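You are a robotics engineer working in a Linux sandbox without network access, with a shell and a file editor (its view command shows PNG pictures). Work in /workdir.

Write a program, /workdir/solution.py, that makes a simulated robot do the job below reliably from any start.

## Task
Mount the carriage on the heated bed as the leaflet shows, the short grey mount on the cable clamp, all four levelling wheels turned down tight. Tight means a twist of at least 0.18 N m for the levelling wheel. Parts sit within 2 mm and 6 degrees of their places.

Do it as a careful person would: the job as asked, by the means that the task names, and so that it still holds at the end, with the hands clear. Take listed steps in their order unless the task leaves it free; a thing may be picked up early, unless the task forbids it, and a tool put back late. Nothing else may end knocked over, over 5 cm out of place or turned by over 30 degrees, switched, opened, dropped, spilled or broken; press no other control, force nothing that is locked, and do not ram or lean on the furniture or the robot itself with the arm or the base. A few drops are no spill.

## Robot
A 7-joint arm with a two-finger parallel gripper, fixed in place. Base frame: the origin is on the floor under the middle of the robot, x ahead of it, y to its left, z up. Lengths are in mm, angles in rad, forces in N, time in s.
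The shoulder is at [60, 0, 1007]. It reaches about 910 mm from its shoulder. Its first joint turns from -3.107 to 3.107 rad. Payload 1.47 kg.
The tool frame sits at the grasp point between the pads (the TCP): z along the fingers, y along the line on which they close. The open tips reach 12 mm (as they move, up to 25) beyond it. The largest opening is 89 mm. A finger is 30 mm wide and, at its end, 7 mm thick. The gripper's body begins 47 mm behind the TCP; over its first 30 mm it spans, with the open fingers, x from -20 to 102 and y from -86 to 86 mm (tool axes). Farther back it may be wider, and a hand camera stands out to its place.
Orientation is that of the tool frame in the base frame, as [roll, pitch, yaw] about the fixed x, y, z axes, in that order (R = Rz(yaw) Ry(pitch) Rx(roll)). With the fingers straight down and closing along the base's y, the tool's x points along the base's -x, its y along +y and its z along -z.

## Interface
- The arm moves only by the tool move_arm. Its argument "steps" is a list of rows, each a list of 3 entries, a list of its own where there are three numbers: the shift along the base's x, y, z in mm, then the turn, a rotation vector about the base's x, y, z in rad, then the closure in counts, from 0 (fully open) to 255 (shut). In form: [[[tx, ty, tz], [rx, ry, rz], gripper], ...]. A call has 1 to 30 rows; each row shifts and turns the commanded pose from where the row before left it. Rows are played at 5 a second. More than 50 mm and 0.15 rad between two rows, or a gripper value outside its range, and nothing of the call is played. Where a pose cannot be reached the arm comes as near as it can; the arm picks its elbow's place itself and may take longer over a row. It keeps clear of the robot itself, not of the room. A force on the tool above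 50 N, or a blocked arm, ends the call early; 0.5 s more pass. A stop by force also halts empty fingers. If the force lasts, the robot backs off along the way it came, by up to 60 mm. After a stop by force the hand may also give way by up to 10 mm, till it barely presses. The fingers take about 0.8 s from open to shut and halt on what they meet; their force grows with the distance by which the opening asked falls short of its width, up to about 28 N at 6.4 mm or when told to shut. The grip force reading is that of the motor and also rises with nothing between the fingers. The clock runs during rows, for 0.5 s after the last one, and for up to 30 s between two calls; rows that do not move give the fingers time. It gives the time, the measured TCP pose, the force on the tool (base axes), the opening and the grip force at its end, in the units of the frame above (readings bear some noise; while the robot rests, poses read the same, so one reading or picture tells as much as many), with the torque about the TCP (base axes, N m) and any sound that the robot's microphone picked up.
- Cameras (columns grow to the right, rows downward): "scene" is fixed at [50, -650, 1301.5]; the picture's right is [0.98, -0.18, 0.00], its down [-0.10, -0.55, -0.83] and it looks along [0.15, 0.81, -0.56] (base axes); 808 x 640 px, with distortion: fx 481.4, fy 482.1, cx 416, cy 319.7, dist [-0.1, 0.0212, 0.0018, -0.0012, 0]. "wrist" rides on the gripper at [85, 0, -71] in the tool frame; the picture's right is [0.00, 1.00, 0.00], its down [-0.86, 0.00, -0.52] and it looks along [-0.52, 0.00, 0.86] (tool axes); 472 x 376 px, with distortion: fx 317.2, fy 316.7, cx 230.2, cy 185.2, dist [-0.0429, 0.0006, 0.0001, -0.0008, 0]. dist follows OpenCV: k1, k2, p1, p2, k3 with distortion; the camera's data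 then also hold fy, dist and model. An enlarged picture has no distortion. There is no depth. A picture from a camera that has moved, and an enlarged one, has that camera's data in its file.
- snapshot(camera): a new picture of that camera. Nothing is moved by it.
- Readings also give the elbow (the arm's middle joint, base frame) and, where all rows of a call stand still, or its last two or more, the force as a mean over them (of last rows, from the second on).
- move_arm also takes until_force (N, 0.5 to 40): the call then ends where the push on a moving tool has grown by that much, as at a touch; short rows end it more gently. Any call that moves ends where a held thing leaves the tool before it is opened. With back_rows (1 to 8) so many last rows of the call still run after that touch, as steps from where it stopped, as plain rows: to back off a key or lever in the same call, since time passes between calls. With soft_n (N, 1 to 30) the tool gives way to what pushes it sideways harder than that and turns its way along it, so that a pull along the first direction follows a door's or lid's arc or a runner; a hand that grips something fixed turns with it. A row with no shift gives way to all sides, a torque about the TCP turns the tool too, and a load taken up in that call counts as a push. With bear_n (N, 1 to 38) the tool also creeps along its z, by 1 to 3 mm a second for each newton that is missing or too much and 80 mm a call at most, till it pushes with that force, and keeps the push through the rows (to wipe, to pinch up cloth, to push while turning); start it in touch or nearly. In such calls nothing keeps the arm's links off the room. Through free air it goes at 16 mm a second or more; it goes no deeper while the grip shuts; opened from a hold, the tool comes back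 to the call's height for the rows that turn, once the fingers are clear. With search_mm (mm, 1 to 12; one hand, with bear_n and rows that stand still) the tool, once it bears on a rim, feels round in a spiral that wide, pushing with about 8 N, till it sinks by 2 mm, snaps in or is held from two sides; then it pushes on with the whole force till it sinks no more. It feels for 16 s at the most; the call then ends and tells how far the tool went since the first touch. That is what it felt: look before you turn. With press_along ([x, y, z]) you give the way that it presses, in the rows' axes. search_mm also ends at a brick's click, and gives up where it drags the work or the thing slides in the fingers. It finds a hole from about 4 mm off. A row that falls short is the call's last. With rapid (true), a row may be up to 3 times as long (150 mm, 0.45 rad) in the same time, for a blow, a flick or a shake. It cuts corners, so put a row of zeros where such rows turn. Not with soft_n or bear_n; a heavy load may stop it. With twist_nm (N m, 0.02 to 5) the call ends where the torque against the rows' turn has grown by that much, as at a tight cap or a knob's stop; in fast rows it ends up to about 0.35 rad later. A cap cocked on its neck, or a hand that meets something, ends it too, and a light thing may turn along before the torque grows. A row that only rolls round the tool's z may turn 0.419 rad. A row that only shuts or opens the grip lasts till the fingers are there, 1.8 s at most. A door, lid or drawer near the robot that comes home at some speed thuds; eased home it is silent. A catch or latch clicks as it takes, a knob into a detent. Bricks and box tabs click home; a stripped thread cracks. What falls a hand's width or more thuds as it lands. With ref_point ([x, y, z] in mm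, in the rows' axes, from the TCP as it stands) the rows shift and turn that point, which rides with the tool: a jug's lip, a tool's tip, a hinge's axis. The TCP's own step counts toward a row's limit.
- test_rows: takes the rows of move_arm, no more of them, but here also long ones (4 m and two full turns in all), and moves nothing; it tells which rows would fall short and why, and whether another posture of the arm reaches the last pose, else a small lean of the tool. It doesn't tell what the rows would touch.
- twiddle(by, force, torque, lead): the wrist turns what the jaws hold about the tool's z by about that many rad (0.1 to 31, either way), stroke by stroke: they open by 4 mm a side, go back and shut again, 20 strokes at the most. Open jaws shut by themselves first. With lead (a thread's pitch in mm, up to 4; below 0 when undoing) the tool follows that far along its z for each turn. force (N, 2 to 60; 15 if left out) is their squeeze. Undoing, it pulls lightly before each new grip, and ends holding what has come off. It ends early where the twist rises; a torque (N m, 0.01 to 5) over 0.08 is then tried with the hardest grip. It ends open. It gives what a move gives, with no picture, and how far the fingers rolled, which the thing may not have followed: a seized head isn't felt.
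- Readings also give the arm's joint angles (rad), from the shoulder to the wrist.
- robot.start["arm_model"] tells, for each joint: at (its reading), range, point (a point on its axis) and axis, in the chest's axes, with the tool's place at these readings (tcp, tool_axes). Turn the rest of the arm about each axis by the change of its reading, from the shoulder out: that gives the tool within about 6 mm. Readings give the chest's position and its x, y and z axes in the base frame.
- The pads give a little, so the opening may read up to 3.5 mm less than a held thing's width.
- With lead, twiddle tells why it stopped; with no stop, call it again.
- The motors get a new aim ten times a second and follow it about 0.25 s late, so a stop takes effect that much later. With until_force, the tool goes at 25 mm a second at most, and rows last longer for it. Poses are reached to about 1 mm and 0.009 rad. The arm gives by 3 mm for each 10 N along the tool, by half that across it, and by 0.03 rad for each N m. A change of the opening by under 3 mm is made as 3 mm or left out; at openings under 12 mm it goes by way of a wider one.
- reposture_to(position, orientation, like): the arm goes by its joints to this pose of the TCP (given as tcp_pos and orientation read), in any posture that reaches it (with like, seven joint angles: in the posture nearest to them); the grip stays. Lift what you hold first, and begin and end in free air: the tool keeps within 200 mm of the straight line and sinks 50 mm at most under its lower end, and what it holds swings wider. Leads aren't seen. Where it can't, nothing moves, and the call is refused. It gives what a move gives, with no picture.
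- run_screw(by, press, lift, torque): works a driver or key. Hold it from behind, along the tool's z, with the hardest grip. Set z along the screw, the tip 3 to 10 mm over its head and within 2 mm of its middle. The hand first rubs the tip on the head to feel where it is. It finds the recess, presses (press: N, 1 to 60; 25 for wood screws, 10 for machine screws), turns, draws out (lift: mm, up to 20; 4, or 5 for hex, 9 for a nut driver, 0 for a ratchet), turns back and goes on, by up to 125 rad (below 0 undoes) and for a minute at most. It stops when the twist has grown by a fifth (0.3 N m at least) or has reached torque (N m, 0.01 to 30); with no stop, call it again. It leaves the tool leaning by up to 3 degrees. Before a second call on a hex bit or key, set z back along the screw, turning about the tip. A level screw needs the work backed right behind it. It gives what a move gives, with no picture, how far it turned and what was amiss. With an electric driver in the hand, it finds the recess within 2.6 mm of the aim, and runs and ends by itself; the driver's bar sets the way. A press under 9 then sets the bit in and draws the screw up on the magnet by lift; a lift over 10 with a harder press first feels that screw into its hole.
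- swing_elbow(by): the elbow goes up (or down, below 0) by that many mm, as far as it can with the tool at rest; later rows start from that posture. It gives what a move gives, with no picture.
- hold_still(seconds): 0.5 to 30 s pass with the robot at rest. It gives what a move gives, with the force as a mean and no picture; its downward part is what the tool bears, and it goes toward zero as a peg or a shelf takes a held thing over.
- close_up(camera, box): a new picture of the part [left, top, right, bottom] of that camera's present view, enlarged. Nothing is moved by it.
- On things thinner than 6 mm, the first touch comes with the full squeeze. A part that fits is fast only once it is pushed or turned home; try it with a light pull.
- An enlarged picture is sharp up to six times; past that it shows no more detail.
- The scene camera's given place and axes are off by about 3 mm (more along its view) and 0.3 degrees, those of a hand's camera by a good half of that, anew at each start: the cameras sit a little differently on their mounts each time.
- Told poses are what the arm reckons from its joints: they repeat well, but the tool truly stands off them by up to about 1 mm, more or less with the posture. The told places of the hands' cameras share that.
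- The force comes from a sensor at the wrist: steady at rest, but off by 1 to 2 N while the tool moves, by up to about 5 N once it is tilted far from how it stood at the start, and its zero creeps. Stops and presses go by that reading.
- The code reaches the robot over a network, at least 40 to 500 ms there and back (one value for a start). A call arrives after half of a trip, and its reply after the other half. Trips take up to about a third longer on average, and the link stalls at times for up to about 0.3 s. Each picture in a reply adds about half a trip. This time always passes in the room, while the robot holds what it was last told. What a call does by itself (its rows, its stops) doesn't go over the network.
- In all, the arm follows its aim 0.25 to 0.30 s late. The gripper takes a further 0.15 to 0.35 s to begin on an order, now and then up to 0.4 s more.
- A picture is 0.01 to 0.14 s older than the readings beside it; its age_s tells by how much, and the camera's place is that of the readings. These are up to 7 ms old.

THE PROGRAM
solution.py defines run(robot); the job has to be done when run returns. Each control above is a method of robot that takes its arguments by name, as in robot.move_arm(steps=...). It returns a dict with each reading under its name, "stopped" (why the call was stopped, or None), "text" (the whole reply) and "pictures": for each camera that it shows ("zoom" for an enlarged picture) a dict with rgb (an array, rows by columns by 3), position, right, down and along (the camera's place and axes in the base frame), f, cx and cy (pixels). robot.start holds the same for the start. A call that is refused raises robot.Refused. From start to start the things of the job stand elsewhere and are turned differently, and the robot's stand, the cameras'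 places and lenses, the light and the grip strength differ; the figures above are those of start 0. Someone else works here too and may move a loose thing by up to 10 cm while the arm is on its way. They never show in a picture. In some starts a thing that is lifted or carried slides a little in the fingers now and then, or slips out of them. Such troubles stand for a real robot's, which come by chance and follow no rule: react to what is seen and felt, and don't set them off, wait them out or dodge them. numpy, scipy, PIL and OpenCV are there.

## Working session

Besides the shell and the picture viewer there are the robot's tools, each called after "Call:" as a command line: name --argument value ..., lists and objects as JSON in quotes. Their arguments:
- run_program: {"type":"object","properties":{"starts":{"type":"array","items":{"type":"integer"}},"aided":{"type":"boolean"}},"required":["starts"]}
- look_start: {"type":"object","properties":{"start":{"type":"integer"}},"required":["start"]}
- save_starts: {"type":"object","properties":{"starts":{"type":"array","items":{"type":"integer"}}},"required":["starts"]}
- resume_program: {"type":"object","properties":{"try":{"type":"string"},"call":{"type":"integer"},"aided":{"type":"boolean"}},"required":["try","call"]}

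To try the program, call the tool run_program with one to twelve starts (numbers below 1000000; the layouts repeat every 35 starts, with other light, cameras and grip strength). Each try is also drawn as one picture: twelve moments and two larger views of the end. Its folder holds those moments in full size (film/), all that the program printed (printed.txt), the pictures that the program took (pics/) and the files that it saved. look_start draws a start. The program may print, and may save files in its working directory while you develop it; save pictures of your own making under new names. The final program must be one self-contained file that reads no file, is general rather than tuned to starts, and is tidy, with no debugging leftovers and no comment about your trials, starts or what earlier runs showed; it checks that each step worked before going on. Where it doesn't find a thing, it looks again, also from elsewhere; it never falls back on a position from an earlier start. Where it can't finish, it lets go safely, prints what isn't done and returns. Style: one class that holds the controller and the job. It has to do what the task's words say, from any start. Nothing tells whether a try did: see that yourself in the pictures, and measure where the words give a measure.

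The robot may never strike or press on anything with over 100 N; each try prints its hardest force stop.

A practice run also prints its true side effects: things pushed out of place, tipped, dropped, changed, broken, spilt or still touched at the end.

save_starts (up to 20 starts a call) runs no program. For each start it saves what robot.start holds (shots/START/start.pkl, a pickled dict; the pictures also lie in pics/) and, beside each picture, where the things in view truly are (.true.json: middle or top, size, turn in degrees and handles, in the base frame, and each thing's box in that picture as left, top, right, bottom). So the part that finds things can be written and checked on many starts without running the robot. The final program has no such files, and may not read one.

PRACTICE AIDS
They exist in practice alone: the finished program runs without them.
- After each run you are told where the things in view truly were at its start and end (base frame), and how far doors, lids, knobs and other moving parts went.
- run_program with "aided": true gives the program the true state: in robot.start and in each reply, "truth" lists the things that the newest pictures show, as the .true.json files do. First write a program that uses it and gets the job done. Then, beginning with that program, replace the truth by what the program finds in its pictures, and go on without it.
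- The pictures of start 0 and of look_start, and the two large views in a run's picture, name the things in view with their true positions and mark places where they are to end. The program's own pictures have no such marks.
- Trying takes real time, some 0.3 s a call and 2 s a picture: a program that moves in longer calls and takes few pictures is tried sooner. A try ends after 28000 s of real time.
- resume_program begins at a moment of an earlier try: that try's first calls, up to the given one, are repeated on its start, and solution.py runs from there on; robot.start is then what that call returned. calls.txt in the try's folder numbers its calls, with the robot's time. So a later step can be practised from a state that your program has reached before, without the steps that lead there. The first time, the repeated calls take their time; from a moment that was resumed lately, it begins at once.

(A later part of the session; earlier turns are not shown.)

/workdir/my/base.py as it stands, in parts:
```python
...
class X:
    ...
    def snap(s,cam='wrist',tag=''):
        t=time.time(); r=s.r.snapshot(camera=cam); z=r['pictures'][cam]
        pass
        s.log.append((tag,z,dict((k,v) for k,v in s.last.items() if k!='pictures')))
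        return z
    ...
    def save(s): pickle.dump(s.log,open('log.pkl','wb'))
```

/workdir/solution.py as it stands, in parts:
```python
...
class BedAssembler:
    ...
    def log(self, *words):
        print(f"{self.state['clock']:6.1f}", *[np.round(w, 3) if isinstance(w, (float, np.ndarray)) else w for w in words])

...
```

```bash
cd /workdir && cat src/c_job.py; cat src/dev.py; cat my/showlog.py my/ov.py
```

```text
# ---------------------------------------------------------------- the robot and its job

FULL_OPENING = 88.8
SHUT = 255
BENCH_GUESS = 750.0
HAND_POINTS = np.array([(x, side * y, z) for side in (-1, 1) for x, y, z in (
    (-20, 86, -47), (20, 86, -47), (-20, 55, 5), (20, 55, 5), (-45, 60, -90), (45, 60, -90),
    (108, 28, -47), (120, 28, -80), (-60, 50, -160), (60, 50, -160))], float)


class BedAssembler:
    def __init__(self, robot):
        self.robot = robot
        self.state = robot.start
        self.closure = 0
        self.shoulder = np.array(robot.start["arm_model"]["point"][0][:2], float)
        self.wrist = view_of(robot.start["pictures"]["wrist"])
        self.camera = inv(self.tool) @ self.wrist.eye
        self.mount = np.eye(4)
        self.bed = self.bench = self.wood = self.leaflet = None
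        self.placed = []
        self.sighted = []
        self.held = self.grasp = None

    # ------------------------------------------------------------ arm

    @property
    def tool(self):
        return frame(self.state["tcp_pos"], Rotation.from_euler("xyz", self.state["orientation"]).as_rotvec())

    def play(self, rows, **guards):
        """Plays (shift, turn) rows; tells why they were stopped, if they were."""
        steps = [[list(map(float, shift)), list(map(float, turn)), self.closure] for shift, turn in rows]
        for first in range(0, len(steps), 30):
            self.state = self.robot.move_arm(steps=steps[first:first + 30], **guards)
            if self.state["stopped"]:
                return self.state["stopped"]
        return None

    def set_opening(self, opening):
        self.closure = int(np.clip(round((FULL_OPENING - opening) / 0.35), 0, SHUT)) if opening else SHUT
        self.play([(np.zeros(3), np.zeros(3))] * 3)

    def bearing(self, place):
        return np.arctan2(place[1] - self.shoulder[1], place[0] - self.shoulder[0])

    def last_joint(self, pose):
        """The angle of the last joint at this pose, with the elbow up."""
        return wrap(np.pi + self.bearing(pose[:3, 3]) - yaw_of(pose))

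    def path(self, start, goal, step=40.0):
        """Poses on the straight way to a goal; the hand turns the way that its last joint allows."""
        spin = (wrap(self.bearing(goal[:3, 3]) - self.bearing(start[:3, 3]))
                + self.last_joint(start) - self.last_joint(goal))
        if length(turn_between(start, goal)) < 0.1 and length(goal[:2, 3] - start[:2, 3]) < 30:
            spin = wrap(spin)
        tilt, shift = turn_between(level((0, 0, 0), spin) @ start, goal), goal[:3, 3] - start[:3, 3]
        count = int(max(length(shift) / step, (abs(spin) + length(tilt)) / 0.14)) + 1
        poses = []
        for part in np.linspace(0, 1, count + 1):
            pose = frame(turn=part * tilt) @ level((0, 0, 0), part * spin) @ start
            pose[:3, 3] = start[:3, 3] + part * shift
            poses.append(pose)
        return poses

    def follow(self, poses, rest=2, **guards):
        rows = [(b[:3, 3] - a[:3, 3], turn_between(a, b)) for a, b in zip(poses, poses[1:])]
        return self.play(rows + [(np.zeros(3), np.zeros(3))] * rest, **guards)

    def move(self, goal, step=40.0, rest=2, **guards):
        return self.follow(self.path(self.tool, goal, step), rest, **guards)

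    def settle(self, goal, points, within=0.4):
        """Nudges the hand until these points of the tool frame stand over their goals."""
        for _ in range(8):
            errors = carry(goal, points) - carry(self.tool, points)
            if length(errors[:, :2]).max() < within:
                break
            turn = turn_between(self.tool, goal) * (length(turn_between(self.tool, goal)) > 0.006)
            shift = errors.mean(0) - np.cross(turn, carry(self.tool, points).mean(0) - self.tool[:3, 3])
            self.play([(0.7 * shift, 0.7 * turn), (np.zeros(3), np.zeros(3))])
            within += 0.04

    def headroom(self, pose):
        """How far the hand keeps from the leaflet at this pose."""
        if self.leaflet is None:
            return np.inf
        foot, half = self.leaflet
        points = HAND_POINTS if self.held is None else np.vstack([HAND_POINTS, carry(self.grasp, self.held.hull)])
        x, y, z = carry(inv(foot) @ pose, points).T
        return np.max([z * LEAFLET_LEAN - y, np.abs(x) - half, z - LEAFLET_HEIGHT], 0).min()

    def travel(self, goal):
        """Goes to a pose over everything that stands on the bench, and round the leaflet."""
        points = carry(self.grasp, self.held.hull) if self.held else [(0, 0, 30)]
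        hang = max(np.max(-np.asarray(points) @ pose[2, :3]) for pose in (self.tool, goal))
        safe = self.bed[2, 3] + (55 if CARRIAGE in [thing for thing, _ in self.placed] else 45) + hang
        start, end = (lifted(pose, max(0.0, safe - pose[2, 3])) for pose in (self.tool, goal))
        routes = [[start, end]]
        for way in (-30, -80):
            hub = carry(self.bed, (0, way, max(start[2, 3], end[2, 3]) - self.bed[2, 3]))
            routes.append([start] + [frame(hub - pose[:3, 3]) @ pose for pose in (start, end)] + [end])
        paths = []
        for route in routes:
            stops = [self.tool] + route + [goal]
            paths.append(stops[:1] + [pose for a, b in zip(stops, stops[1:]) if not np.allclose(a, b)
                                      for pose in self.path(a, b)[1:]])
        enough = min(20.0, self.headroom(self.tool) - 1, self.headroom(goal) - 1)
        path = max(paths, key=lambda poses: min(enough, min(map(self.headroom, poses))))
        return self.follow(path)

    def reposture(self, goal):
        place = goal[:3, 3]
        self.state = self.robot.reposture_to(
            position=place.tolist(), orientation=Rotation.from_matrix(goal[:3, :3]).as_euler("xyz").tolist(),
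            like=[float(self.bearing(place)), 0.0, 0.0, 1.9, 0.0, 1.2, float(self.last_joint(goal))])
        self.play([(np.zeros(3), np.zeros(3))] * 2)

    def ease(self, pose):
        """How comfortable a tool pose is: below 0 it is ruled out."""
        joint = abs(self.last_joint(pose))
        return min((2.8 - joint) * 100, self.headroom(pose) - 8, 30.0) + 0.5 * joint

    def easy_yaw(self, place):
        yaws = self.bearing(place) - np.r_[0.6:6:0.2]
        return max(yaws, key=lambda yaw: self.ease(hand(place, yaw)) - 0.3 * abs(self.last_joint(hand(place, yaw))
                                                                                 - self.last_joint(self.tool)))

    # ------------------------------------------------------------ looking

    def look(self, points=None, margin=1.0):
        """A picture from the hand's camera, enlarged round these points if there are any."""
        if points is None:
            picture = self.robot.snapshot(camera="wrist")["pictures"]["wrist"]
        else:
            self.wrist.eye = self.tool @ self.camera @ self.mount
            size, pixels = self.wrist.size, project(self.wrist, points)
            half = size * np.clip(((np.ptp(pixels, axis=0) * margin + 12) / size).max(), 1 / 6, 0.97) / 2
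            middle = np.clip((pixels.min(0) + pixels.max(0)) / 2, half, size - half)
            box = [int(value) for value in np.r_[middle - half, middle + half].round()]
            picture = self.robot.close_up(camera="wrist", box=box)["pictures"]["zoom"]
        screens = [(finger_shape(self.state["opening"]), self.tool)] + self.placed
        if self.bed is not None:
            screens.append((BED, self.bed))
        view = view_of(picture, screens)
        view.eye = view.eye @ self.mount
        return view

    def viewpoint(self, place, yaw, distance):
        """The tool pose from which the camera looks at a place from that far."""
        pose = hand((0, 0, 0), yaw)
        return frame(place - carry(pose @ self.camera, (0, 0, distance))) @ pose

    def find_bed(self):
        """Finds the bed from the start's pictures, else from further places round the robot."""
        start, pictures = self.tool, self.robot.start["pictures"]
        views = [view_of(pictures["scene"]), view_of(pictures["wrist"], [(finger_shape(self.state["opening"]), start)])]
        height, high = BENCH_GUESS, max(start[2, 3], self.robot.start["chest position"][2] + 40)
        self.set_opening(12)
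        for sweep in (0.0, -0.6, 0.6, -1.2, 1.2, -1.8):
            for rough, _ in [guess for view in views for guess in spot_beds(view, height)[:2]]:
                if self.confirm_bed(rough[:3, 3], high):
                    return
            bearing = self.bearing(start[:3, 3]) + sweep
            place = np.r_[self.shoulder + 400 * np.array([np.cos(bearing), np.sin(bearing)]), high + 60]
            self.reposture(hand(place, bearing - 0.5))
            views = [self.look(), view_of(self.robot.snapshot(camera="scene")["pictures"]["scene"])]
        raise RuntimeError("the heated bed was not found")

    def confirm_bed(self, place, high):
        if not 300 < length(place[:2] - self.shoulder) < 850:
            return False
        goal = self.viewpoint(place, self.bearing(place) - 0.7, 250)
        self.reposture(lifted(goal, high - goal[2, 3]))
        view = self.look()
        for _, bed in spot_beds(view, place[2])[:2]:
            bed, _ = fit(view, BED, bed, (20, 20, 20, 1e-4, 1e-4, 0.2), (14, 9, 6, 4, 3))
            close = self.look(carry(bed, BED.hull))
            bed, quality = fit(close, BED, bed, (9, 9, 9, 1e-4, 1e-4, 0.1), (5, 3, 2, 1.5))
            bed = turn_by_mark(close, bed)
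            if quality > 0.5 and bed is not None:
                self.bed, self.bench, self.wood = bed, bed[2, 3] - BENCH_BELOW_BED, wood_tone(view.rgb)
                return True
        return False

    def survey(self, offset=(0, 0)):
        """Looks over the bench from above and notes where loose parts seem to lie."""
        self.set_opening(12)
        facing, views = yaw_of(self.bed) + np.pi / 2, []
        for x, y in ((130, -150), (130, 60), (-170, 60), (-170, -150)):
            place = carry(self.bed, (x + offset[0], y + offset[1], 290))
            yaw = min(facing, self.bearing(place) - 0.4)
            self.travel(hand(place, yaw))
            views.append(self.look())
        self.leaflet = self.leaflet or spot_leaflet(views, self.bed, self.wood)
        self.sighted = []
        for view in views:
            masks = colours(view.rgb, self.wood)
            ground = masks["wood"] | silhouette(view, view.screens[1:])
            for thing in (CLAMP, SHORT_MOUNT, TALL_MOUNT, CARRIAGE, WHEEL):
                for place, patch in spot_parts(view, thing, self.wood, self.bench):
                    reach = 22 if thing is CARRIAGE else 3
                    around = grown(patch, reach + 6) & ~grown(patch, reach)
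                    merit = ground[around].mean() + 0.5 * (thing is CARRIAGE)
                    if merit > 0.5 and length(place[:2] - self.shoulder) < 870:
                        self.sighted.append((merit, thing, place))
        self.sighted.sort(key=lambda entry: -entry[0])

    def calibrate(self):
        """Measures the bed and the camera's mount from three sides, and their height by a light touch."""
        views, middle = [], self.bed[:3, 3]
        for side in (0.5, 2.0, 3.6, 5.4):
            goal = self.viewpoint(middle, self.bearing(middle) - side, 230)
            self.travel(lifted(goal, max(0.0, 20 - self.headroom(goal)) / LEAFLET_LEAN))
            for corner in rim(BED.solids[0], 1):
                views.append(self.look(carry(self.bed, 0.9 * corner + 22 * circle(8))))
        self.bed, self.mount = calibrate(views, self.bed)
        self.set_opening(8)
        place = self.bed[:3, 3] + (0, 0, finger_reach(8))
        touch = hand(place, self.easy_yaw(place))
        self.travel(lifted(touch, 10))
        if not self.move(lifted(touch, -8), 1.5, 0, until_force=2.5):
            raise RuntimeError("the bed is not where the pictures show it")
        self.play([(np.zeros(3), np.zeros(3))] * 2)
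        error = self.tool[2, 3] - place[2]
        self.bed = lifted(self.bed, error)
        self.bench = self.bed[2, 3] - BENCH_BELOW_BED
        self.mount = inv(self.camera) @ frame((0, 0, -error)) @ self.camera @ self.mount

    def measure(self, thing, place):
        """The pose of the part nearest to a place in the present view, and that view."""
        wide = self.look()
        spots = sorted(spot_parts(wide, thing, self.wood, self.bench), key=lambda spot: length(spot[0] - place))
        for spot, patch in spots[:3]:
            pose, _ = resting_pose(wide, thing, patch, self.bench)
            close = self.look(carry(pose, thing.hull), 1.3)
            turns = (0, 0.07, 0.14, 0.21) if thing is WHEEL else (0,)
            pose, quality = max((fit(close, thing, pose @ level((0, 0, 0), turn), (5, 5, 0.3, 1e-3, 1e-3, 0.2))
                                 for turn in turns), key=lambda f: f[1])
            self.log("measure", thing.name, pose[:3, 3], yaw_of(pose), quality)
            if quality > 0.45:
                return pose, wide
        return None, wide

    def locate(self, thing):
        """Brings the camera over a loose part of this kind; gives its pose and the view."""
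        for offset in ((0, 0), (-60, 40), (70, -30), None):
            while True:
                entry = next((entry for entry in self.sighted if entry[1] is thing), None)
                if entry is None:
                    break
                place = entry[2]
                self.sighted = [other for other in self.sighted if other[1] is not thing or length(other[2] - place) > 18]
                far = 260 if thing is CARRIAGE else 200
                self.travel(self.viewpoint(place, self.easy_yaw(place + (0, 0, 90)), far))
                pose, view = self.measure(thing, place)
                if pose is not None:
                    return pose, view
            if offset is not None:
                self.survey(offset)
        raise RuntimeError(f"no {thing.name} was found")

    # ------------------------------------------------------------ handling

    def grip_pose(self, thing, pose, view):
        """The tool pose for taking a part, with the fingers as clear of its neighbours as may be."""
        place = carry(pose, thing.grip) + (0, 0, finger_reach(thing.width))
        rgb, seen, points = plan_view(view, level(carry(pose, thing.middle * (1, 1, 0))), 90, 1.5)
        own = sample(silhouette(view, [(thing, pose)], grow=3).astype(np.float32), project(view, points)) > 0
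        clutter = opened(~colours(rgb, self.wood)["wood"] & seen & ~own, 3)
        clutter |= np.abs(carry(inv(self.bed), points)[..., :2]).max(-1) < 98
        others = points[clutter]
        if thing.ways_round:
            yaws = yaw_of(pose) + (thing is CARRIAGE) * np.pi / 2 + np.array([0, np.pi])
        else:
            yaws = np.arange(0, 2 * np.pi, 0.1)

        def merit(yaw):
            goal = hand(place, yaw)
            beyond = np.abs(carry(inv(goal), others)[:, :2]) - (15, (thing.width + thing.gap) / 2 + 8)
            room = beyond.max(1).min() if len(others) and not thing.ways_round else 10
            turn = abs(self.last_joint(goal) - self.last_joint(self.tool))
            return min(self.ease(goal), 12 + 3 * min(room, 6)) + 0.1 * self.ease(goal) - 0.3 * turn

        return hand(place, max(yaws, key=merit))

    def pick(self, thing):
        """Takes a loose part; tells whether it is held."""
        pose, view = self.locate(thing)
        goal = self.grip_pose(thing, pose, view)
        self.set_opening(thing.width + thing.gap)
        self.travel(lifted(goal, 75 if thing is CARRIAGE else 35))
        view = self.look(carry(pose, thing.hull), 1.3)
        again, quality = fit(view, thing, pose, (3, 3, 0.3, 1e-3, 1e-3, 0.1))
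        self.log("again", again[:3, 3] - pose[:3, 3], quality, "headroom", self.headroom(goal), "j7", self.last_joint(goal))
        if quality < 0.45:
            self.sighted.insert(0, (1.0, thing, pose[:3, 3]))
            return False
        turn = wrap(yaw_of(again) - yaw_of(pose)) * bool(thing.ways_round)
        goal = hand(carry(again, thing.grip) + (0, 0, finger_reach(thing.width)), yaw_of(goal) + turn)
        self.move(lifted(goal, thing.height + 3), rest=0)
        self.settle(lifted(goal, thing.height + 3), np.array([[0, 0, 25.0]]), 0.7)
        if self.move(frame((0, 0, goal[2, 3] - self.tool[2, 3])) @ self.tool, 5, 0, until_force=5):
            self.move(lifted(self.tool, 40))
            self.sighted.insert(0, (1.0, thing, pose[:3, 3]))
            return False
        self.set_opening(0)
        self.log("gripped", self.state["opening"], self.state["gripper_force"], self.state["force"])
        if not -4.5 < self.state["opening"] - thing.width < 2:
            self.set_opening(thing.width + thing.gap)
            self.move(lifted(self.tool, 40))
            self.sighted.insert(0, (1.0, thing, pose[:3, 3]))
            return False
        view = self.look(carry(again, thing.hull), 1.4)
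        pose, quality = fit(view, thing, again, (3, 3, 0.3, 0.005, 0.005, 0.1))
        self.held, self.grasp = thing, inv(self.tool) @ pose
        free, q = fit(view, thing, pose, (3, 3, 3, 0.1, 0.1, 0.1))
        self.log("in hand", self.grasp[:3, 3], quality, "free", (inv(self.tool) @ free)[:3, 3] - self.grasp[:3, 3], turn_between(pose, free), q)
        return True

    def aim(self, thing, seat):
        """The tool pose that brings the held part to its seat."""
        upright = frame(turn=turn_between(self.tool @ self.grasp, level((0, 0, 0), yaw_of(self.tool @ self.grasp))))
        if not thing.ways_round:
            yaw = self.easy_yaw(seat[:3, 3] + (0, 0, 28))
            own = yaw_of(self.tool @ self.grasp) - yaw_of(self.tool)
            return level(seat[:3, 3], yaw + own) @ inv(self.grasp)
        turns = (0, np.pi) if thing is CARRIAGE else (0,)
        return max((seat @ level((0, 0, 0), turn) @ inv(self.grasp) for turn in turns), key=self.ease)

    def put(self, thing, seat):
        """Threads the held part on its screws and lowers it to its seat; tells whether it got there."""
        goal = self.aim(thing, seat)
        seat = goal @ self.grasp
        clear = self.bed[2, 3] + SCREW_TOP - seat[2, 3]
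        self.travel(lifted(goal, clear + 14))
        for attempt in range(3):
            pose = self.tool @ self.grasp
            view = self.look(carry(pose, thing.hull), 1.5)
            pose, quality = fit(view, thing, pose, (3, 1, 0.3, 0.005, 0.02, 0.02), axes=self.tool[:3, :3])
            free, q = fit(view, thing, pose, (3, 3, 3, 0.1, 0.1, 0.1))
            grasp = inv(self.tool) @ pose
            self.log("over", self.state["opening"], self.state["force"], "moved", grasp[:3, 3] - self.grasp[:3, 3], turn_between(self.grasp, grasp), quality,
                     "free", (inv(self.tool) @ free)[:3, 3] - grasp[:3, 3], turn_between(pose, free), q)
            if quality < 0.4 or self.state["opening"] < thing.width - 5:
                raise RuntimeError("lost")
            self.grasp = grasp
            near = carry(inv(self.bed), seat[:3, 3]) * (1, 1, 0)
            view = self.look(carry(self.bed, near + 45 * circle(8) * (3 if thing is CARRIAGE else 1)))
            view.screens[-1:] = [(thing, pose)]
            bed, quality = fit(view, BED, self.bed, (1, 1, 0.1, 1e-4, 1e-4, 1e-3), (2, 1.2, 0.7))
            self.log("bed", bed[:3, 3] - self.bed[:3, 3], quality)
            goal = bed @ inv(self.bed) @ seat @ inv(self.grasp)
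            self.move(lifted(goal, clear + 3), rest=0)
            self.settle(lifted(goal, clear + 3), carry(self.grasp, thing.holes))
            self.log("settled", (self.tool @ self.grasp - goal @ self.grasp)[:3, 3])
            stopped = self.move(lifted(self.tool, goal[2, 3] - 2 - self.tool[2, 3]), 2, 0, until_force=6)
            self.log("lowered", self.tool[:3, 3] - goal[:3, 3], self.state["force"], bool(stopped))
            if self.tool[2, 3] - goal[2, 3] < (9.5 if thing is WHEEL else 1.5):
                return True
            self.move(lifted(goal, clear + 14))
        raise RuntimeError("blocked")

    def release(self):
        self.set_opening(self.held.width + 9)
        self.held = None
        self.move(lifted(self.tool, 35))

    def install(self, thing, seat):
        while not self.pick(thing):
            pass
        self.put(thing, seat)
        if thing is WHEEL:
            return self.tighten(seat)
        self.release()
        view = self.look(carry(seat, thing.hull), 1.4)
        pose, quality = fit(view, thing, seat, (3, 3, 1, 0.02, 0.02, 0.1))
        self.log("seated", thing.name, pose[:3, 3] - seat[:3, 3], turn_between(seat, pose), quality)
        self.placed.append((thing, seat))

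    def tighten(self, seat):
        raise RuntimeError("todo")

    def log(self, *words):
        print(f"{self.state['clock']:6.1f}", *[np.round(w, 3) if isinstance(w, (float, np.ndarray)) else w for w in words])

    def run(self):
        self.find_bed()
        self.log("bed", self.bed[:3, 3], yaw_of(self.bed), self.wood)
        self.survey()
        self.log("leaflet", self.leaflet and (carry(inv(self.bed), self.leaflet[0][:3, 3]), self.leaflet[1]))
        self.log([(round(m, 2), t.name[:5], *p[:2].round().astype(int).tolist()) for m, t, p in self.sighted])
        self.calibrate()
        self.log("bed", self.bed[:3, 3], yaw_of(self.bed), self.mount[:3, 3], turn_between(np.eye(4), self.mount))
        steps = [(CLAMP, SCREWS[0]), (SHORT_MOUNT, SCREWS[0] + (0, 0, 3))]
        steps += [(TALL_MOUNT, screw) for screw in SCREWS[1:]] + [(CARRIAGE, (0, 0, 18))]
        steps += [(WHEEL, screw + (0, 0, 21)) for screw in SCREWS]
        for thing, place in steps:
            self.install(thing, self.bed @ frame(place))


def run(robot):
    BedAssembler(robot).run()


import pickle, traceback
np.set_printoptions(precision=2, suppress=True, linewidth=220)
_run = run
class _Proxy:
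    def __init__(s, robot):
        s._r = robot; s.start = robot.start; s.Refused = robot.Refused; s.calls = []
    def __getattr__(s, name):
        def call(**kw):
            try:
                r = getattr(s._r, name)(**kw)
            except s.Refused as e:
                print('REFUSED', name, e); s.calls.append((name, kw, str(e))); raise
            q = dict(r); q['pictures'] = {c: {k: v for k, v in p.items() if k != 'rgb'} for c, p in (r.get('pictures') or {}).items()}
            s.calls.append((name, kw, q))
            extra = [l for l in r['text'].split('\n') if l.split(':')[0] not in ('clock','tcp_pos','orientation','force','mean force','ft_torque','opening','gripper_force','joint angles','elbow','chest position','chest axes',"joints allow a turn about the tool's z of")]
            if name not in ('close_up', 'snapshot') and extra and not (len(extra) == 1 and 'by as much as was asked' in extra[0]):
                print('   #', len(s.calls), name, extra)
            return r
        return call
def _log(self, *words):
    print(f"{self.state['clock']:6.1f} #{len(self.robot.calls)}", *[(round(float(w), 2) if isinstance(w, float) else w) for w in words], flush=True)
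BedAssembler.log = _log
def run(robot):
    p = _Proxy(robot)
    job = BedAssembler(p)
    try:
        job.run()
    except Exception:
        traceback.print_exc(file=__import__('sys').stdout)
    pickle.dump((robot.start, p.calls), open('calls.pkl', 'wb'))
    pickle.dump({k: getattr(job, k) for k in ('bed', 'bench', 'wood', 'leaflet', 'mount', 'grasp', 'camera')}, open('job.pkl', 'wb'))
import sys,pickle,cv2,numpy as np
def sheet(ims,labels,cols=4,size=(472,376),out='my/sheet.png'):
    t=[]
    for im,l in zip(ims,labels):
        a=cv2.resize(np.ascontiguousarray(im),size,interpolation=cv2.INTER_AREA); cv2.putText(a,str(l),(4,16),0,0.5,(255,255,0),1); t.append(a)
    while len(t)%cols: t.append(np.zeros_like(t[0]))
    cv2.imwrite(out,np.vstack([np.hstack(t[i:i+cols]) for i in range(0,len(t),cols)])[...,::-1])
if __name__=='__main__':
    L=pickle.load(open(sys.argv[1]+'/log.pkl','rb'))
    a=int(sys.argv[2]) if len(sys.argv)>2 else 0; b=int(sys.argv[3]) if len(sys.argv)>3 else len(L)
    cols=int(sys.argv[4]) if len(sys.argv)>4 else 4
    idx=list(range(len(L)))[a:b]
    sheet([L[i][1]['rgb'] for i in idx],[f'{i} {L[i][0]}' for i in idx],cols)
    print(len(L))
import numpy as np, cv2
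def overlay(S,view,items,span=0.7,scale=2):
    im=cv2.resize(np.clip(view.rgb,0,255).astype(np.uint8),None,fx=scale,fy=scale,interpolation=cv2.INTER_CUBIC)
    for thing,pose in items:
        p,a,g,w=S['match_edges'](view,thing,pose,span)
        for q,gg,ww in zip(S['project'](view,p),g,w):
            c=(0,255,255) if ww>0.3 and abs(gg)<0.4 else (255,0,255)
            cv2.circle(im,tuple(np.int32(((q+0.5)*scale-0.5)*8)),10,c,-1,cv2.LINE_AA,3)
    return im
```

```bash
cd /workdir && tail -40 runs/008_start7/printed.txt; tail -8 runs/008_start7/calls.txt; cat my/base.py | head -80; ls runs
```

```text
 160.8 #140 in hand [-1.09 -0.06 28.23] 0.7 free [-1.63  0.15  2.34] [ 0.    0.01 -0.  ] 0.73
 164.6 #142 over 15.5 [-0.5, -0.3, -0.1] moved [0.78 1.05 0.05] [-0. -0.  0.] 0.7 free [-2.26 -0.21  1.94] [-0.01 -0.02 -0.  ] 0.84
 164.6 #143 bed [ 0.8  -0.34  0.01] 0.96
 166.7 #145 settled [ 0.   -0.27 32.29]
 168.4 #146 lowered [-0.07  0.41 28.09] [-0.3, -0.2, 0.1] True
 169.6 #148 over 15.2 [-0.7, -0.7, -0.1] moved [0.12 0.01 0.03] [-0. -0.  0.] 0.72 free [-2.37 -0.45  2.07] [-0.01 -0.02  0.  ] 0.87
 169.6 #149 bed [ 0.75 -0.2   0.01] 0.96
 171.6 #151 settled [-0.14  0.36 32.46]
 175.8 #152 lowered [-0.41  0.51  0.46] [-2.4, -1.5, 3.4] False
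 178.6 #155 seated tall mount [ 1.52 -0.54 -0.05] [-0.   -0.01 -0.  ] 0.95
 180.8 #158 measure carriage [614.45 192.21 739.56] 2.31 0.73
 187.3 #161 again [ 0.03 -0.03 -0.42] 0.81 headroom 169.49 j7 -0.4
 192.4 #164 gripped 82.0 24.4 [-2.0, -0.5, 2.9]
 192.4 #165 in hand [ 0.22  0.16 21.62] 0.7 free [-0.09  0.18  0.13] [-0.  0.  0.] 0.68
 195.2 #167 over 82.0 [-0.7, -0.8, -2.5] moved [ 0.22 -0.29  0.03] [0. 0. 0.] 0.69 free [-0.01 -0.05  0.03] [ 0.  0. -0.] 0.7
 195.2 #168 bed [0.38 0.49 0.01] 0.81
 197.3 #170 settled [ 0.13  0.07 14.42]
 199.7 #171 lowered [ 0.08  0.   -0.88] [-0.2, -0.8, -0.5] False
 202.5 #174 seated carriage [ 0.75  0.54 -0.78] [ 0.  0. -0.] 0.74
 206.5 #177 measure levelling wheel [506.04 102.3  740.86] 0.36 0.57
 210.2 #180 again [ 0.11  0.09 -0.03] 0.53 headroom 333.26 j7 -2.33
 214.3 #183 gripped 37.5 25.3 [-0.5, -0.4, 0.2]
 214.3 #184 in hand [-0.21  0.15 28.04] 0.6 free [ 0.36  0.11 -0.2 ] [ 0.02  0.03 -0.  ] 0.64
 217.9 #186 over 37.5 [-0.7, -0.7, -0.1] moved [-0.29 -0.19  0.04] [-0.    0.01 -0.  ] 0.65 free [ 0.41  0.37 -0.36] [0.   0.01 0.02] 0.66
 217.9 #187 bed [1.1  0.22 0.01] 0.95
 222.0 #191 settled [ 0.27  0.24 11.31]
 223.5 #192 lowered [0.56 0.07 7.41] [0.1, -0.4, 0.4] True
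Traceback (most recent call last):
  File "solution.py", line 969, in run
    job.run()
    ~~~~~~~^^
  File "solution.py", line 936, in run
    self.install(thing, self.bed @ frame(place))
    ~~~~~~~~~~~~^^^^^^^^^^^^^^^^^^^^^^^^^^^^^^^^
  File "solution.py", line 911, in install
    return self.tighten(seat)
           ~~~~~~~~~~~~^^^^^^
  File "solution.py", line 919, in tighten
    raise RuntimeError("todo")
RuntimeError: todo
185 217.9 s move_arm
186 218.0 s close_up
187 218.2 s close_up
188 219.0 s move_arm
189 220.0 s move_arm
190 221.0 s move_arm
191 222.0 s move_arm
192 223.5 s move_arm
import time, pickle
import numpy as np, cv2
from scipy.spatial.transform import Rotation as Rot
np.set_printoptions(precision=3, suppress=True, linewidth=200)
DOWN=np.diag([-1.,1.,-1.])
def Rz(a): return Rot.from_rotvec([0,0,a]).as_matrix()
def proj(p, X):
    d=np.asarray(X,float)-p['position']
    z=d@p['along']
    x=(d@p['right'])/z; y=(d@p['down'])/z
    if 'dist' in p:
        k1,k2,p1,p2,k3=p['dist']; r=x*x+y*y; g=1+k1*r+k2*r*r+k3*r**3
        x,y=x*g+2*p1*x*y+p2*(r+2*x*x), y*g+p1*(r+2*y*y)+2*p2*x*y
    return np.array([p['cx']+p['f']*x, p['cy']+p.get('fy',p['f'])*y])
class X:
    def __init__(s,robot):
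        s.r=robot; s.last=robot.start; s.g=0; s.pics=dict(robot.start['pictures']); s.log=[]
    @property
    def pos(s): return np.array(s.last['tcp_pos'],float)
    @property
    def R(s): return Rot.from_euler('xyz',s.last['orientation']).as_matrix()
    def note(s,tag,r):
        s.last=r if 'tcp_pos' in r else s.last
        s.pics.update(r.get('pictures') or {})
        w=Rot.from_matrix(s.R@DOWN.T); z=s.R[:,2]
        extra=[l for l in r['text'].split('\n') if l.split(':')[0] not in ('clock','tcp_pos','orientation','force','ft_torque','opening','gripper_force','joint angles','elbow','chest position','chest axes',"joints allow a turn about the tool's z of")]
        print(tag,'| t',r.get('clock'),'p',s.pos,'z',z[:2],'yaw %.3f'%w.as_euler('xyz')[2],'F',r.get('force'),'T',r.get('ft_torque'),'op',r.get('opening'),r.get('gripper_force'),extra,r['stopped'] or '',flush=True)
        return r
    def go(s,p,R=None,g=None,step=45,hold=0,**kw):
        if g is not None: s.g=g
        d=np.array(p,float)-s.pos
        w=Rot.from_matrix(R@s.R.T).as_rotvec() if R is not None else np.zeros(3)
        n=int(max(1,np.ceil(np.linalg.norm(d)/step),np.ceil(np.linalg.norm(w)/0.14)))
        rows=[[list(map(float,d/n)),list(map(float,w/n)),s.g]]*n+[[[0,0,0],[0,0,0],s.g]]*hold
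        for i in range(0,len(rows),30):
            t=time.time(); r=s.r.move_arm(steps=rows[i:i+30],**kw); s.note(f'go {np.array(p)} ({time.time()-t:.1f}s)',r)
        return r
    def rows(s,rows,**kw):
        s.g=rows[-1][2]
        return s.note('rows',s.r.move_arm(steps=[[list(map(float,a)),list(map(float,b)),int(g)] for a,b,g in rows],**kw))
    def zoom(s,P,k,cam='wrist',tag=''):
        p=s.cam(cam); u=proj(p,P); h,w=p['rgb'].shape[:2]
        box=[u[0]-w/k/2,u[1]-h/k/2,u[0]+w/k/2,u[1]+h/k/2]
        box=[int(round(max(0,box[0]))),int(round(max(0,box[1]))),int(round(min(w,box[2]))),int(round(min(h,box[3])))]
        t=time.time(); r=s.r.close_up(camera=cam,box=box); z=r['pictures']['zoom']
        pass
        s.log.append((tag,z,dict((k,v) for k,v in s.last.items() if k!='pictures')))
        return z
    def cam(s,name):
        p=dict(s.r.start['pictures'][name])
        if name=='wrist':
            R0=Rot.from_euler('xyz',s.r.start['orientation']).as_matrix(); D=s.R@R0.T
            p['position']=s.pos+D@(p['position']-np.array(s.r.start['tcp_pos']))
            for k in ('right','down','along'): p[k]=D@p[k]
        return p
    def snap(s,cam='wrist',tag=''):
        t=time.time(); r=s.r.snapshot(camera=cam); z=r['pictures'][cam]
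        pass
        s.log.append((tag,z,dict((k,v) for k,v in s.last.items() if k!='pictures')))
        return z
    def look(s,P,yaw,dist,tilt=0):
        R=Rz(yaw)@DOWN@Rot.from_rotvec([0,tilt,0]).as_matrix()
        cam=np.array(P)-dist*R@np.array([-0.5177,0,0.8556])
        return s.go(cam-R@np.array([85,0,-71.]),R)
    def save(s): pickle.dump(s.log,open('log.pkl','wb'))
002_start1
003_start7
004_start7
005_start7
006_start7
007_start7
008_start7
```

```bash
cd /workdir && cat my/base.py > solution.py && cat >> solution.py <<'E'
def run(robot):
    x=X(robot) if 'pictures' in robot.start else None
    x.g=255
    print(robot.start['text'])
    x.snap('wrist','before')
    for by,kw in [(3.0,dict(lead=0.8)),(6.28,dict(lead=0.8)),(12,dict(lead=0.8,torque=0.25)),(25,dict(lead=0.8,torque=0.25)),(25,dict(lead=0.8,torque=0.25)),(25,dict(lead=0.8,torque=0.25))]:
        t=time.time()
        r=robot.twiddle(by=by,**kw)
        print('-----',by,kw,time.time()-t); print(r['text']); print({k:v for k,v in r.items() if k not in('text','pictures')})
        x.last=r
        x.log.append((str(by),robot.close_up(camera='wrist',box=[150,150,310,280])['pictures']['zoom'],r))
    x.save()
E
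```

```text
(no output)
```

Call:
resume_program --try "008_start7" --call 192

```text
start 7: the program ran to its end; ended at 421 s after 13 calls; force stops 0; side effects: bed wheel1 is still touched; picture: runs/009_start7/film.png
truly, at the start (base frame, mm): cable clamp middle [558.0, 49.0, 746.0], turned -58.0 degrees; short bed mount middle [679.0, 286.0, 747.0], turned 157.0 degrees; tall bed mount middle [200.0, 431.0, 749.0], turned -24.0 degrees; tall bed mount middle [383.0, 404.0, 749.0], turned -102.0 degrees; tall bed mount middle [273.0, 385.0, 749.0], turned -139.0 degrees; bed carriage middle [615.0, 193.0, 751.0], turned 132.0 degrees; levelling wheel middle [254.0, 447.0, 746.0], turned -134.0 degrees; levelling wheel middle [507.0, 102.0, 746.0], turned -62.0 degrees; levelling wheel middle [362.0, 470.0, 746.0], turned 21.0 degrees; levelling wheel middle [593.0, 466.0, 746.0], turned 99.0 degrees; heated bed middle [481.0, 339.0, 766.0], turned -45.0 degrees
truly, at the end (base frame, mm): cable clamp middle [485.0, 413.0, 760.0], turned -44.0 degrees; short bed mount middle [472.0, 426.0, 764.0], turned -180.0 degrees; tall bed mount middle [395.0, 349.0, 763.0], turned -62.0 degrees; bed carriage middle [482.0, 338.0, 783.0], turned 135.0 degrees; levelling wheel middle [254.0, 447.0, 746.0], turned -134.0 degrees; levelling wheel middle [472.0, 426.0, 781.0], turned 90.0 degrees; levelling wheel middle [362.0, 470.0, 746.0], turned 21.0 degrees; levelling wheel middle [593.0, 466.0, 746.0], turned 99.0 degrees; heated bed middle [482.0, 339.0, 766.0], turned -45.0 degrees; leaflet middle [661.0, 643.0, 873.0], turned -47.0 degrees
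tion': [-3.129, 0.005, -2.447], 'force': [-1.1, -0.4, -0.5], 'mean force': [-0.82, -0.35, -0.68], 'ft_torque': [0.06, -0.16, 0.01], 'opening': 55.5, 'gripper_force': 0.0, 'joint angles': [1.164, 0.641, -0.426, 1.693, 0.311, 0.873, 3.06], 'elbow': [164.0, 186.9, 1213.1], 'chest position': [-0.0, 0.0, 1006.8], 'chest axes': [[1.0, 0.0, 0.0], [0.0, 1.0, 0.0], [0.0, 0.0, 1.0]], 'fingers rolled': 15.708, 'strokes': 6}
----- 25 {'lead': 0.8, 'torque': 0.25} 77.78425598144531
clock: 418.8
tcp_pos: [468.6, 425.4, 812.2]
orientation: [3.123, -0.019, -0.079]
force: [-1.5, -0.4, 0.0]
mean force: [-1.38, -0.18, 0.72]
ft_torque: [0.05, -0.22, 0.02]
opening: 0.0
gripper_force: 19.5
joint angles: [0.77, 0.579, 0.052, 1.702, -0.073, 0.866, 0.941]
elbow: [205.1, 143.9, 1223.1]
chest position: [-0.0, 0.0, 1006.8]
chest axes: [[1.0, 0.0, 0.0], [0.0, 1.0, 0.0], [0.0, 0.0, 1.0]]
fingers rolled: 4.503
strokes: 3
stopped: the grip shut on nothing
{'stopped': 'the grip shut on nothing', 'clock': 418.8, 'tcp_pos': [468.6, 425.4, 812.2], 'orientation': [3.123, -0.019, -0.079], 'force': [-1.5, -0.4, 0.0], 'mean force': [-1.38, -0.18, 0.72], 'ft_torque': [0.05, -0.22, 0.02], 'opening': 0.0, 'gripper_force': 19.5, 'joint angles': [0.77, 0.579, 0.052, 1.702, -0.073, 0.866, 0.941], 'elbow': [205.1, 143.9, 1223.1], 'chest position': [-0.0, 0.0, 1006.8], 'chest axes': [[1.0, 0.0, 0.0], [0.0, 1.0, 0.0], [0.0, 0.0, 1.0]], 'fingers rolled': 4.503, 'strokes': 3}
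----- 25 {'lead': 0.8, 'torque': 0.25} 2.9010164737701416
clock: 421.0
tcp_pos: [468.6, 425.4, 812.2]
orientation: [3.123, -0.019, -0.079]
force: [-1.2, -0.6, 0.1]
mean force: [-1.25, -0.17, 0.1]
ft_torque: [0.09, -0.18, 0.01]
opening: 0.0
gripper_force: 19.1
joint angles: [0.77, 0.579, 0.052, 1.702, -0.073, 0.866, 0.941]
elbow: [205.1, 143.9, 1223.1]
chest position: [-0.0, 0.0, 1006.8]
chest axes: [[1.0, 0.0, 0.0], [0.0, 1.0, 0.0], [0.0, 0.0, 1.0]]
fingers rolled: 0.0
strokes: 0
stopped: the jaws are shut, and hold nothing
{'stopped': 'the jaws are shut, and hold nothing', 'clock': 421.0, 'tcp_pos': [468.6, 425.4, 812.2], 'orientation': [3.123, -0.019, -0.079], 'force': [-1.2, -0.6, 0.1], 'mean force': [-1.25, -0.17, 0.1], 'ft_torque': [0.09, -0.18, 0.01], 'opening': 0.0, 'gripper_force': 19.1, 'joint angles': [0.77, 0.579, 0.052, 1.702, -0.073, 0.866, 0.941], 'elbow': [205.1, 143.9, 1223.1], 'chest position': [-0.0, 0.0, 1006.8], 'chest axes': [[1.0, 0.0, 0.0], [0.0, 1.0, 0.0], [0.0, 0.0, 1.0]], 'fingers rolled': 0.0, 'strokes': 0}
```

```bash
cd /workdir && grep -v "^{" runs/009_start7/printed.txt | grep -v "chest\|elbow"; python3 my/showlog.py runs/009_start7
```

```text
clock: 223.5
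tcp_pos: [472.0, 424.9, 810.4]
orientation: [-3.141, 0.016, 3.14]
force: [0.1, -0.4, 0.4]
ft_torque: [0.05, 0.01, 0.01]
opening: 37.5
gripper_force: 24.9
joint angles: [0.965, 0.588, -0.188, 1.707, 0.124, 0.846, -2.414]
joints allow a turn about the tool's z of: [5.934, -1.222]
stopped in row 5: the force on the tool changed by as much as was asked; the commanded pose now lies on the row's line, as far along as the tool got
----- 3.0 {'lead': 0.8} 11.414087295532227
clock: 231.8
tcp_pos: [471.3, 426.3, 809.6]
orientation: [3.135, -0.019, 0.143]
force: [-0.2, -0.1, 0.1]
mean force: [-0.62, -0.01, -0.22]
ft_torque: [0.01, -0.02, 0.01]
opening: 56.8
gripper_force: 0.1
joint angles: [1.084, 0.609, -0.325, 1.703, 0.222, 0.857, 0.525]
fingers rolled: 3.002
strokes: 2
----- 6.28 {'lead': 0.8} 31.12123990058899
clock: 262.6
tcp_pos: [471.0, 426.3, 808.0]
orientation: [3.133, -0.025, 0.142]
force: [-0.7, -0.5, 0.1]
mean force: [-0.62, -0.4, 0.1]
ft_torque: [0.06, -0.11, 0.0]
opening: 56.5
gripper_force: 0.1
joint angles: [0.925, 0.586, -0.134, 1.716, 0.072, 0.833, 0.625]
fingers rolled: 6.283
strokes: 4
----- 12 {'lead': 0.8, 'torque': 0.25} 44.30342721939087
clock: 306.0
tcp_pos: [471.6, 425.9, 805.8]
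orientation: [-3.121, 0.011, -2.438]
force: [-0.9, -0.5, 0.0]
mean force: [-1.01, -1.22, 0.11]
ft_torque: [0.06, -0.14, 0.0]
opening: 55.5
gripper_force: 0.0
joint angles: [1.192, 0.646, -0.457, 1.695, 0.326, 0.871, 3.044]
fingers rolled: 12.008
strokes: 5
----- 25 {'lead': 0.8, 'torque': 0.25} 76.31726574897766
clock: 369.1
tcp_pos: [471.2, 426.1, 805.4]
orientation: [-3.129, 0.005, -2.447]
force: [-1.1, -0.4, -0.5]
mean force: [-0.82, -0.35, -0.68]
ft_torque: [0.06, -0.16, 0.01]
opening: 55.5
gripper_force: 0.0
joint angles: [1.164, 0.641, -0.426, 1.693, 0.311, 0.873, 3.06]
fingers rolled: 15.708
strokes: 6
----- 25 {'lead': 0.8, 'torque': 0.25} 77.78425598144531
clock: 418.8
tcp_pos: [468.6, 425.4, 812.2]
orientation: [3.123, -0.019, -0.079]
force: [-1.5, -0.4, 0.0]
mean force: [-1.38, -0.18, 0.72]
ft_torque: [0.05, -0.22, 0.02]
opening: 0.0
gripper_force: 19.5
joint angles: [0.77, 0.579, 0.052, 1.702, -0.073, 0.866, 0.941]
fingers rolled: 4.503
strokes: 3
stopped: the grip shut on nothing
----- 25 {'lead': 0.8, 'torque': 0.25} 2.9010164737701416
clock: 421.0
tcp_pos: [468.6, 425.4, 812.2]
orientation: [3.123, -0.019, -0.079]
force: [-1.2, -0.6, 0.1]
mean force: [-1.25, -0.17, 0.1]
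ft_torque: [0.09, -0.18, 0.01]
opening: 0.0
gripper_force: 19.1
joint angles: [0.77, 0.579, 0.052, 1.702, -0.073, 0.866, 0.941]
fingers rolled: 0.0
strokes: 0
stopped: the jaws are shut, and hold nothing
7
```

View /workdir/my/sheet.png

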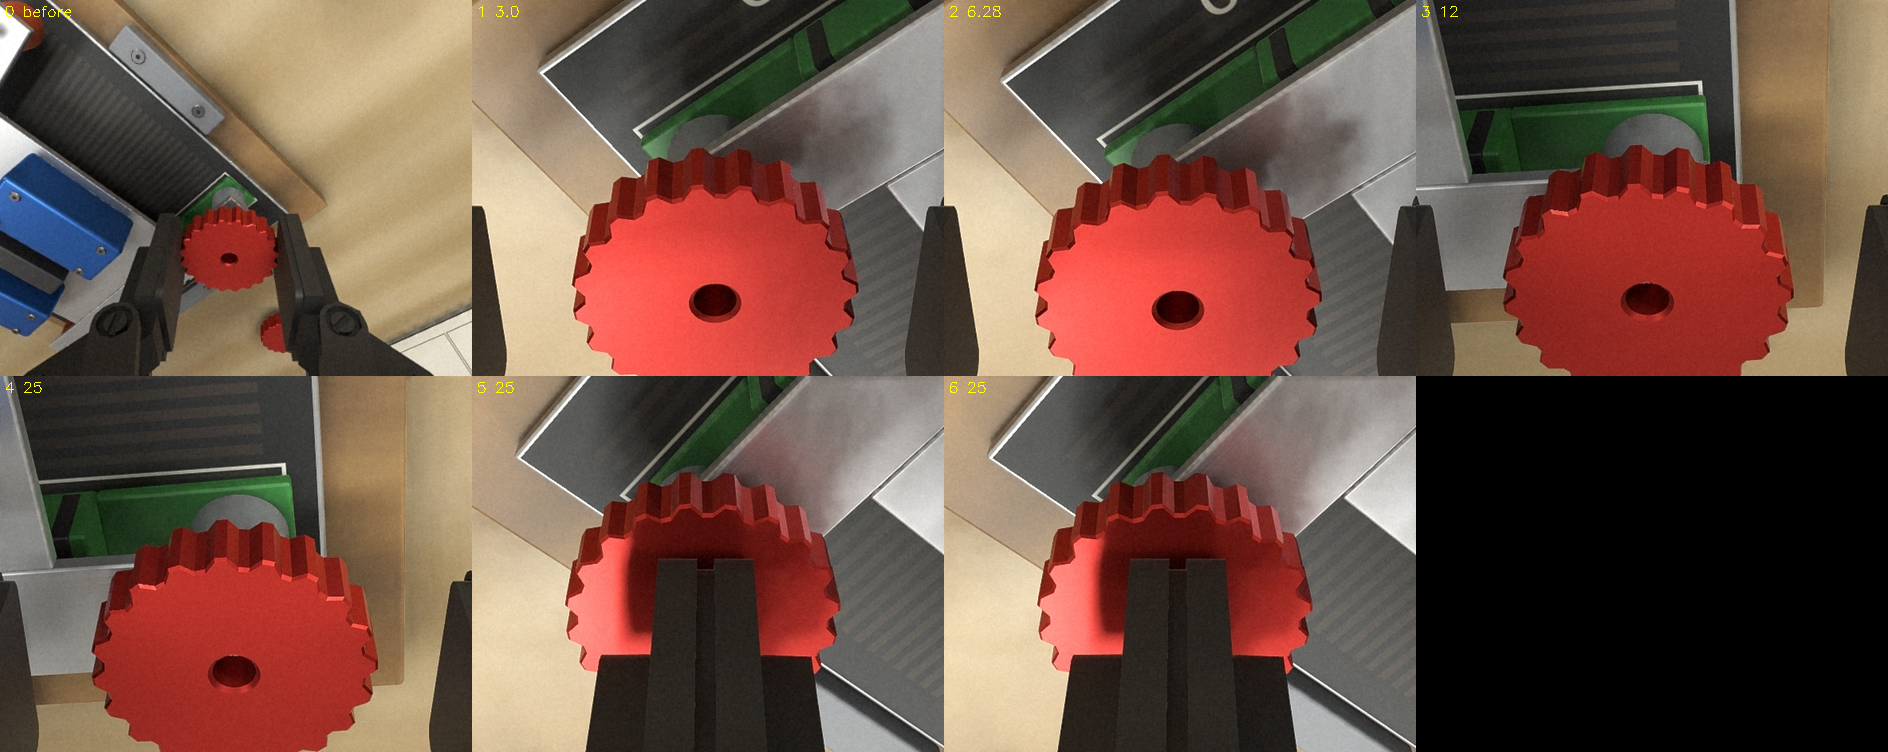

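```bash
cd /workdir && grep "^{" runs/009_start7/printed.txt | cut -c1-420; cat runs/009_start7/calls.txt | tail -15; ls runs/009_start7 runs/009_start7/film
```

```text
{'stopped': None, 'clock': 231.8, 'tcp_pos': [471.3, 426.3, 809.6], 'orientation': [3.135, -0.019, 0.143], 'force': [-0.2, -0.1, 0.1], 'mean force': [-0.62, -0.01, -0.22], 'ft_torque': [0.01, -0.02, 0.01], 'opening': 56.8, 'gripper_force': 0.1, 'joint angles': [1.084, 0.609, -0.325, 1.703, 0.222, 0.857, 0.525], 'elbow': [171.9, 176.0, 1219.0], 'chest position': [-0.0, 0.0, 1006.8], 'chest axes': [[1.0, 0.0, 0.0], [0.
{'stopped': None, 'clock': 262.6, 'tcp_pos': [471.0, 426.3, 808.0], 'orientation': [3.133, -0.025, 0.142], 'force': [-0.7, -0.5, 0.1], 'mean force': [-0.62, -0.4, 0.1], 'ft_torque': [0.06, -0.11, 0.0], 'opening': 56.5, 'gripper_force': 0.1, 'joint angles': [0.925, 0.586, -0.134, 1.716, 0.072, 0.833, 0.625], 'elbow': [189.0, 160.0, 1222.1], 'chest position': [-0.0, 0.0, 1006.8], 'chest axes': [[1.0, 0.0, 0.0], [0.0, 1
{'stopped': None, 'clock': 306.0, 'tcp_pos': [471.6, 425.9, 805.8], 'orientation': [-3.121, 0.011, -2.438], 'force': [-0.9, -0.5, 0.0], 'mean force': [-1.01, -1.22, 0.11], 'ft_torque': [0.06, -0.14, 0.0], 'opening': 55.5, 'gripper_force': 0.0, 'joint angles': [1.192, 0.646, -0.457, 1.695, 0.326, 0.871, 3.044], 'elbow': [161.1, 190.1, 1212.8], 'chest position': [-0.0, 0.0, 1006.8], 'chest axes': [[1.0, 0.0, 0.0], [0.0
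{'stopped': None, 'clock': 369.1, 'tcp_pos': [471.2, 426.1, 805.4], 'orientation': [-3.129, 0.005, -2.447], 'force': [-1.1, -0.4, -0.5], 'mean force': [-0.82, -0.35, -0.68], 'ft_torque': [0.06, -0.16, 0.01], 'opening': 55.5, 'gripper_force': 0.0, 'joint angles': [1.164, 0.641, -0.426, 1.693, 0.311, 0.873, 3.06], 'elbow': [164.0, 186.9, 1213.1], 'chest position': [-0.0, 0.0, 1006.8], 'chest axes': [[1.0, 0.0, 0.0], [0
{'stopped': 'the grip shut on nothing', 'clock': 418.8, 'tcp_pos': [468.6, 425.4, 812.2], 'orientation': [3.123, -0.019, -0.079], 'force': [-1.5, -0.4, 0.0], 'mean force': [-1.38, -0.18, 0.72], 'ft_torque': [0.05, -0.22, 0.02], 'opening': 0.0, 'gripper_force': 19.5, 'joint angles': [0.77, 0.579, 0.052, 1.702, -0.073, 0.866, 0.941], 'elbow': [205.1, 143.9, 1223.1], 'chest position': [-0.0, 0.0, 1006.8], 'chest axes': 
{'stopped': 'the jaws are shut, and hold nothing', 'clock': 421.0, 'tcp_pos': [468.6, 425.4, 812.2], 'orientation': [3.123, -0.019, -0.079], 'force': [-1.2, -0.6, 0.1], 'mean force': [-1.25, -0.17, 0.1], 'ft_torque': [0.09, -0.18, 0.01], 'opening': 0.0, 'gripper_force': 19.1, 'joint angles': [0.77, 0.579, 0.052, 1.702, -0.073, 0.866, 0.941], 'elbow': [205.1, 143.9, 1223.1], 'chest position': [-0.0, 0.0, 1006.8], 'che
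191 222.0 s move_arm
192 223.5 s move_arm
193 223.6 s snapshot
194 231.8 s twiddle
195 231.9 s close_up
196 262.6 s twiddle
197 262.6 s close_up
198 306.0 s twiddle
199 306.1 s close_up
200 369.1 s twiddle
201 369.1 s close_up
202 418.8 s twiddle
203 418.9 s close_up
204 421.0 s twiddle
205 421.1 s close_up
runs/009_start7:
calls.txt
film
film.png
log.pkl
pics
printed.txt
solution.py

runs/009_start7/film:
00_0s.png
01_16s.png
02_38s.png
03_62s.png
04_81s.png
05_105s.png
06_123s.png
07_148s.png
08_176s.png
09_220s.png
10_306s.png
11_421s.png
```

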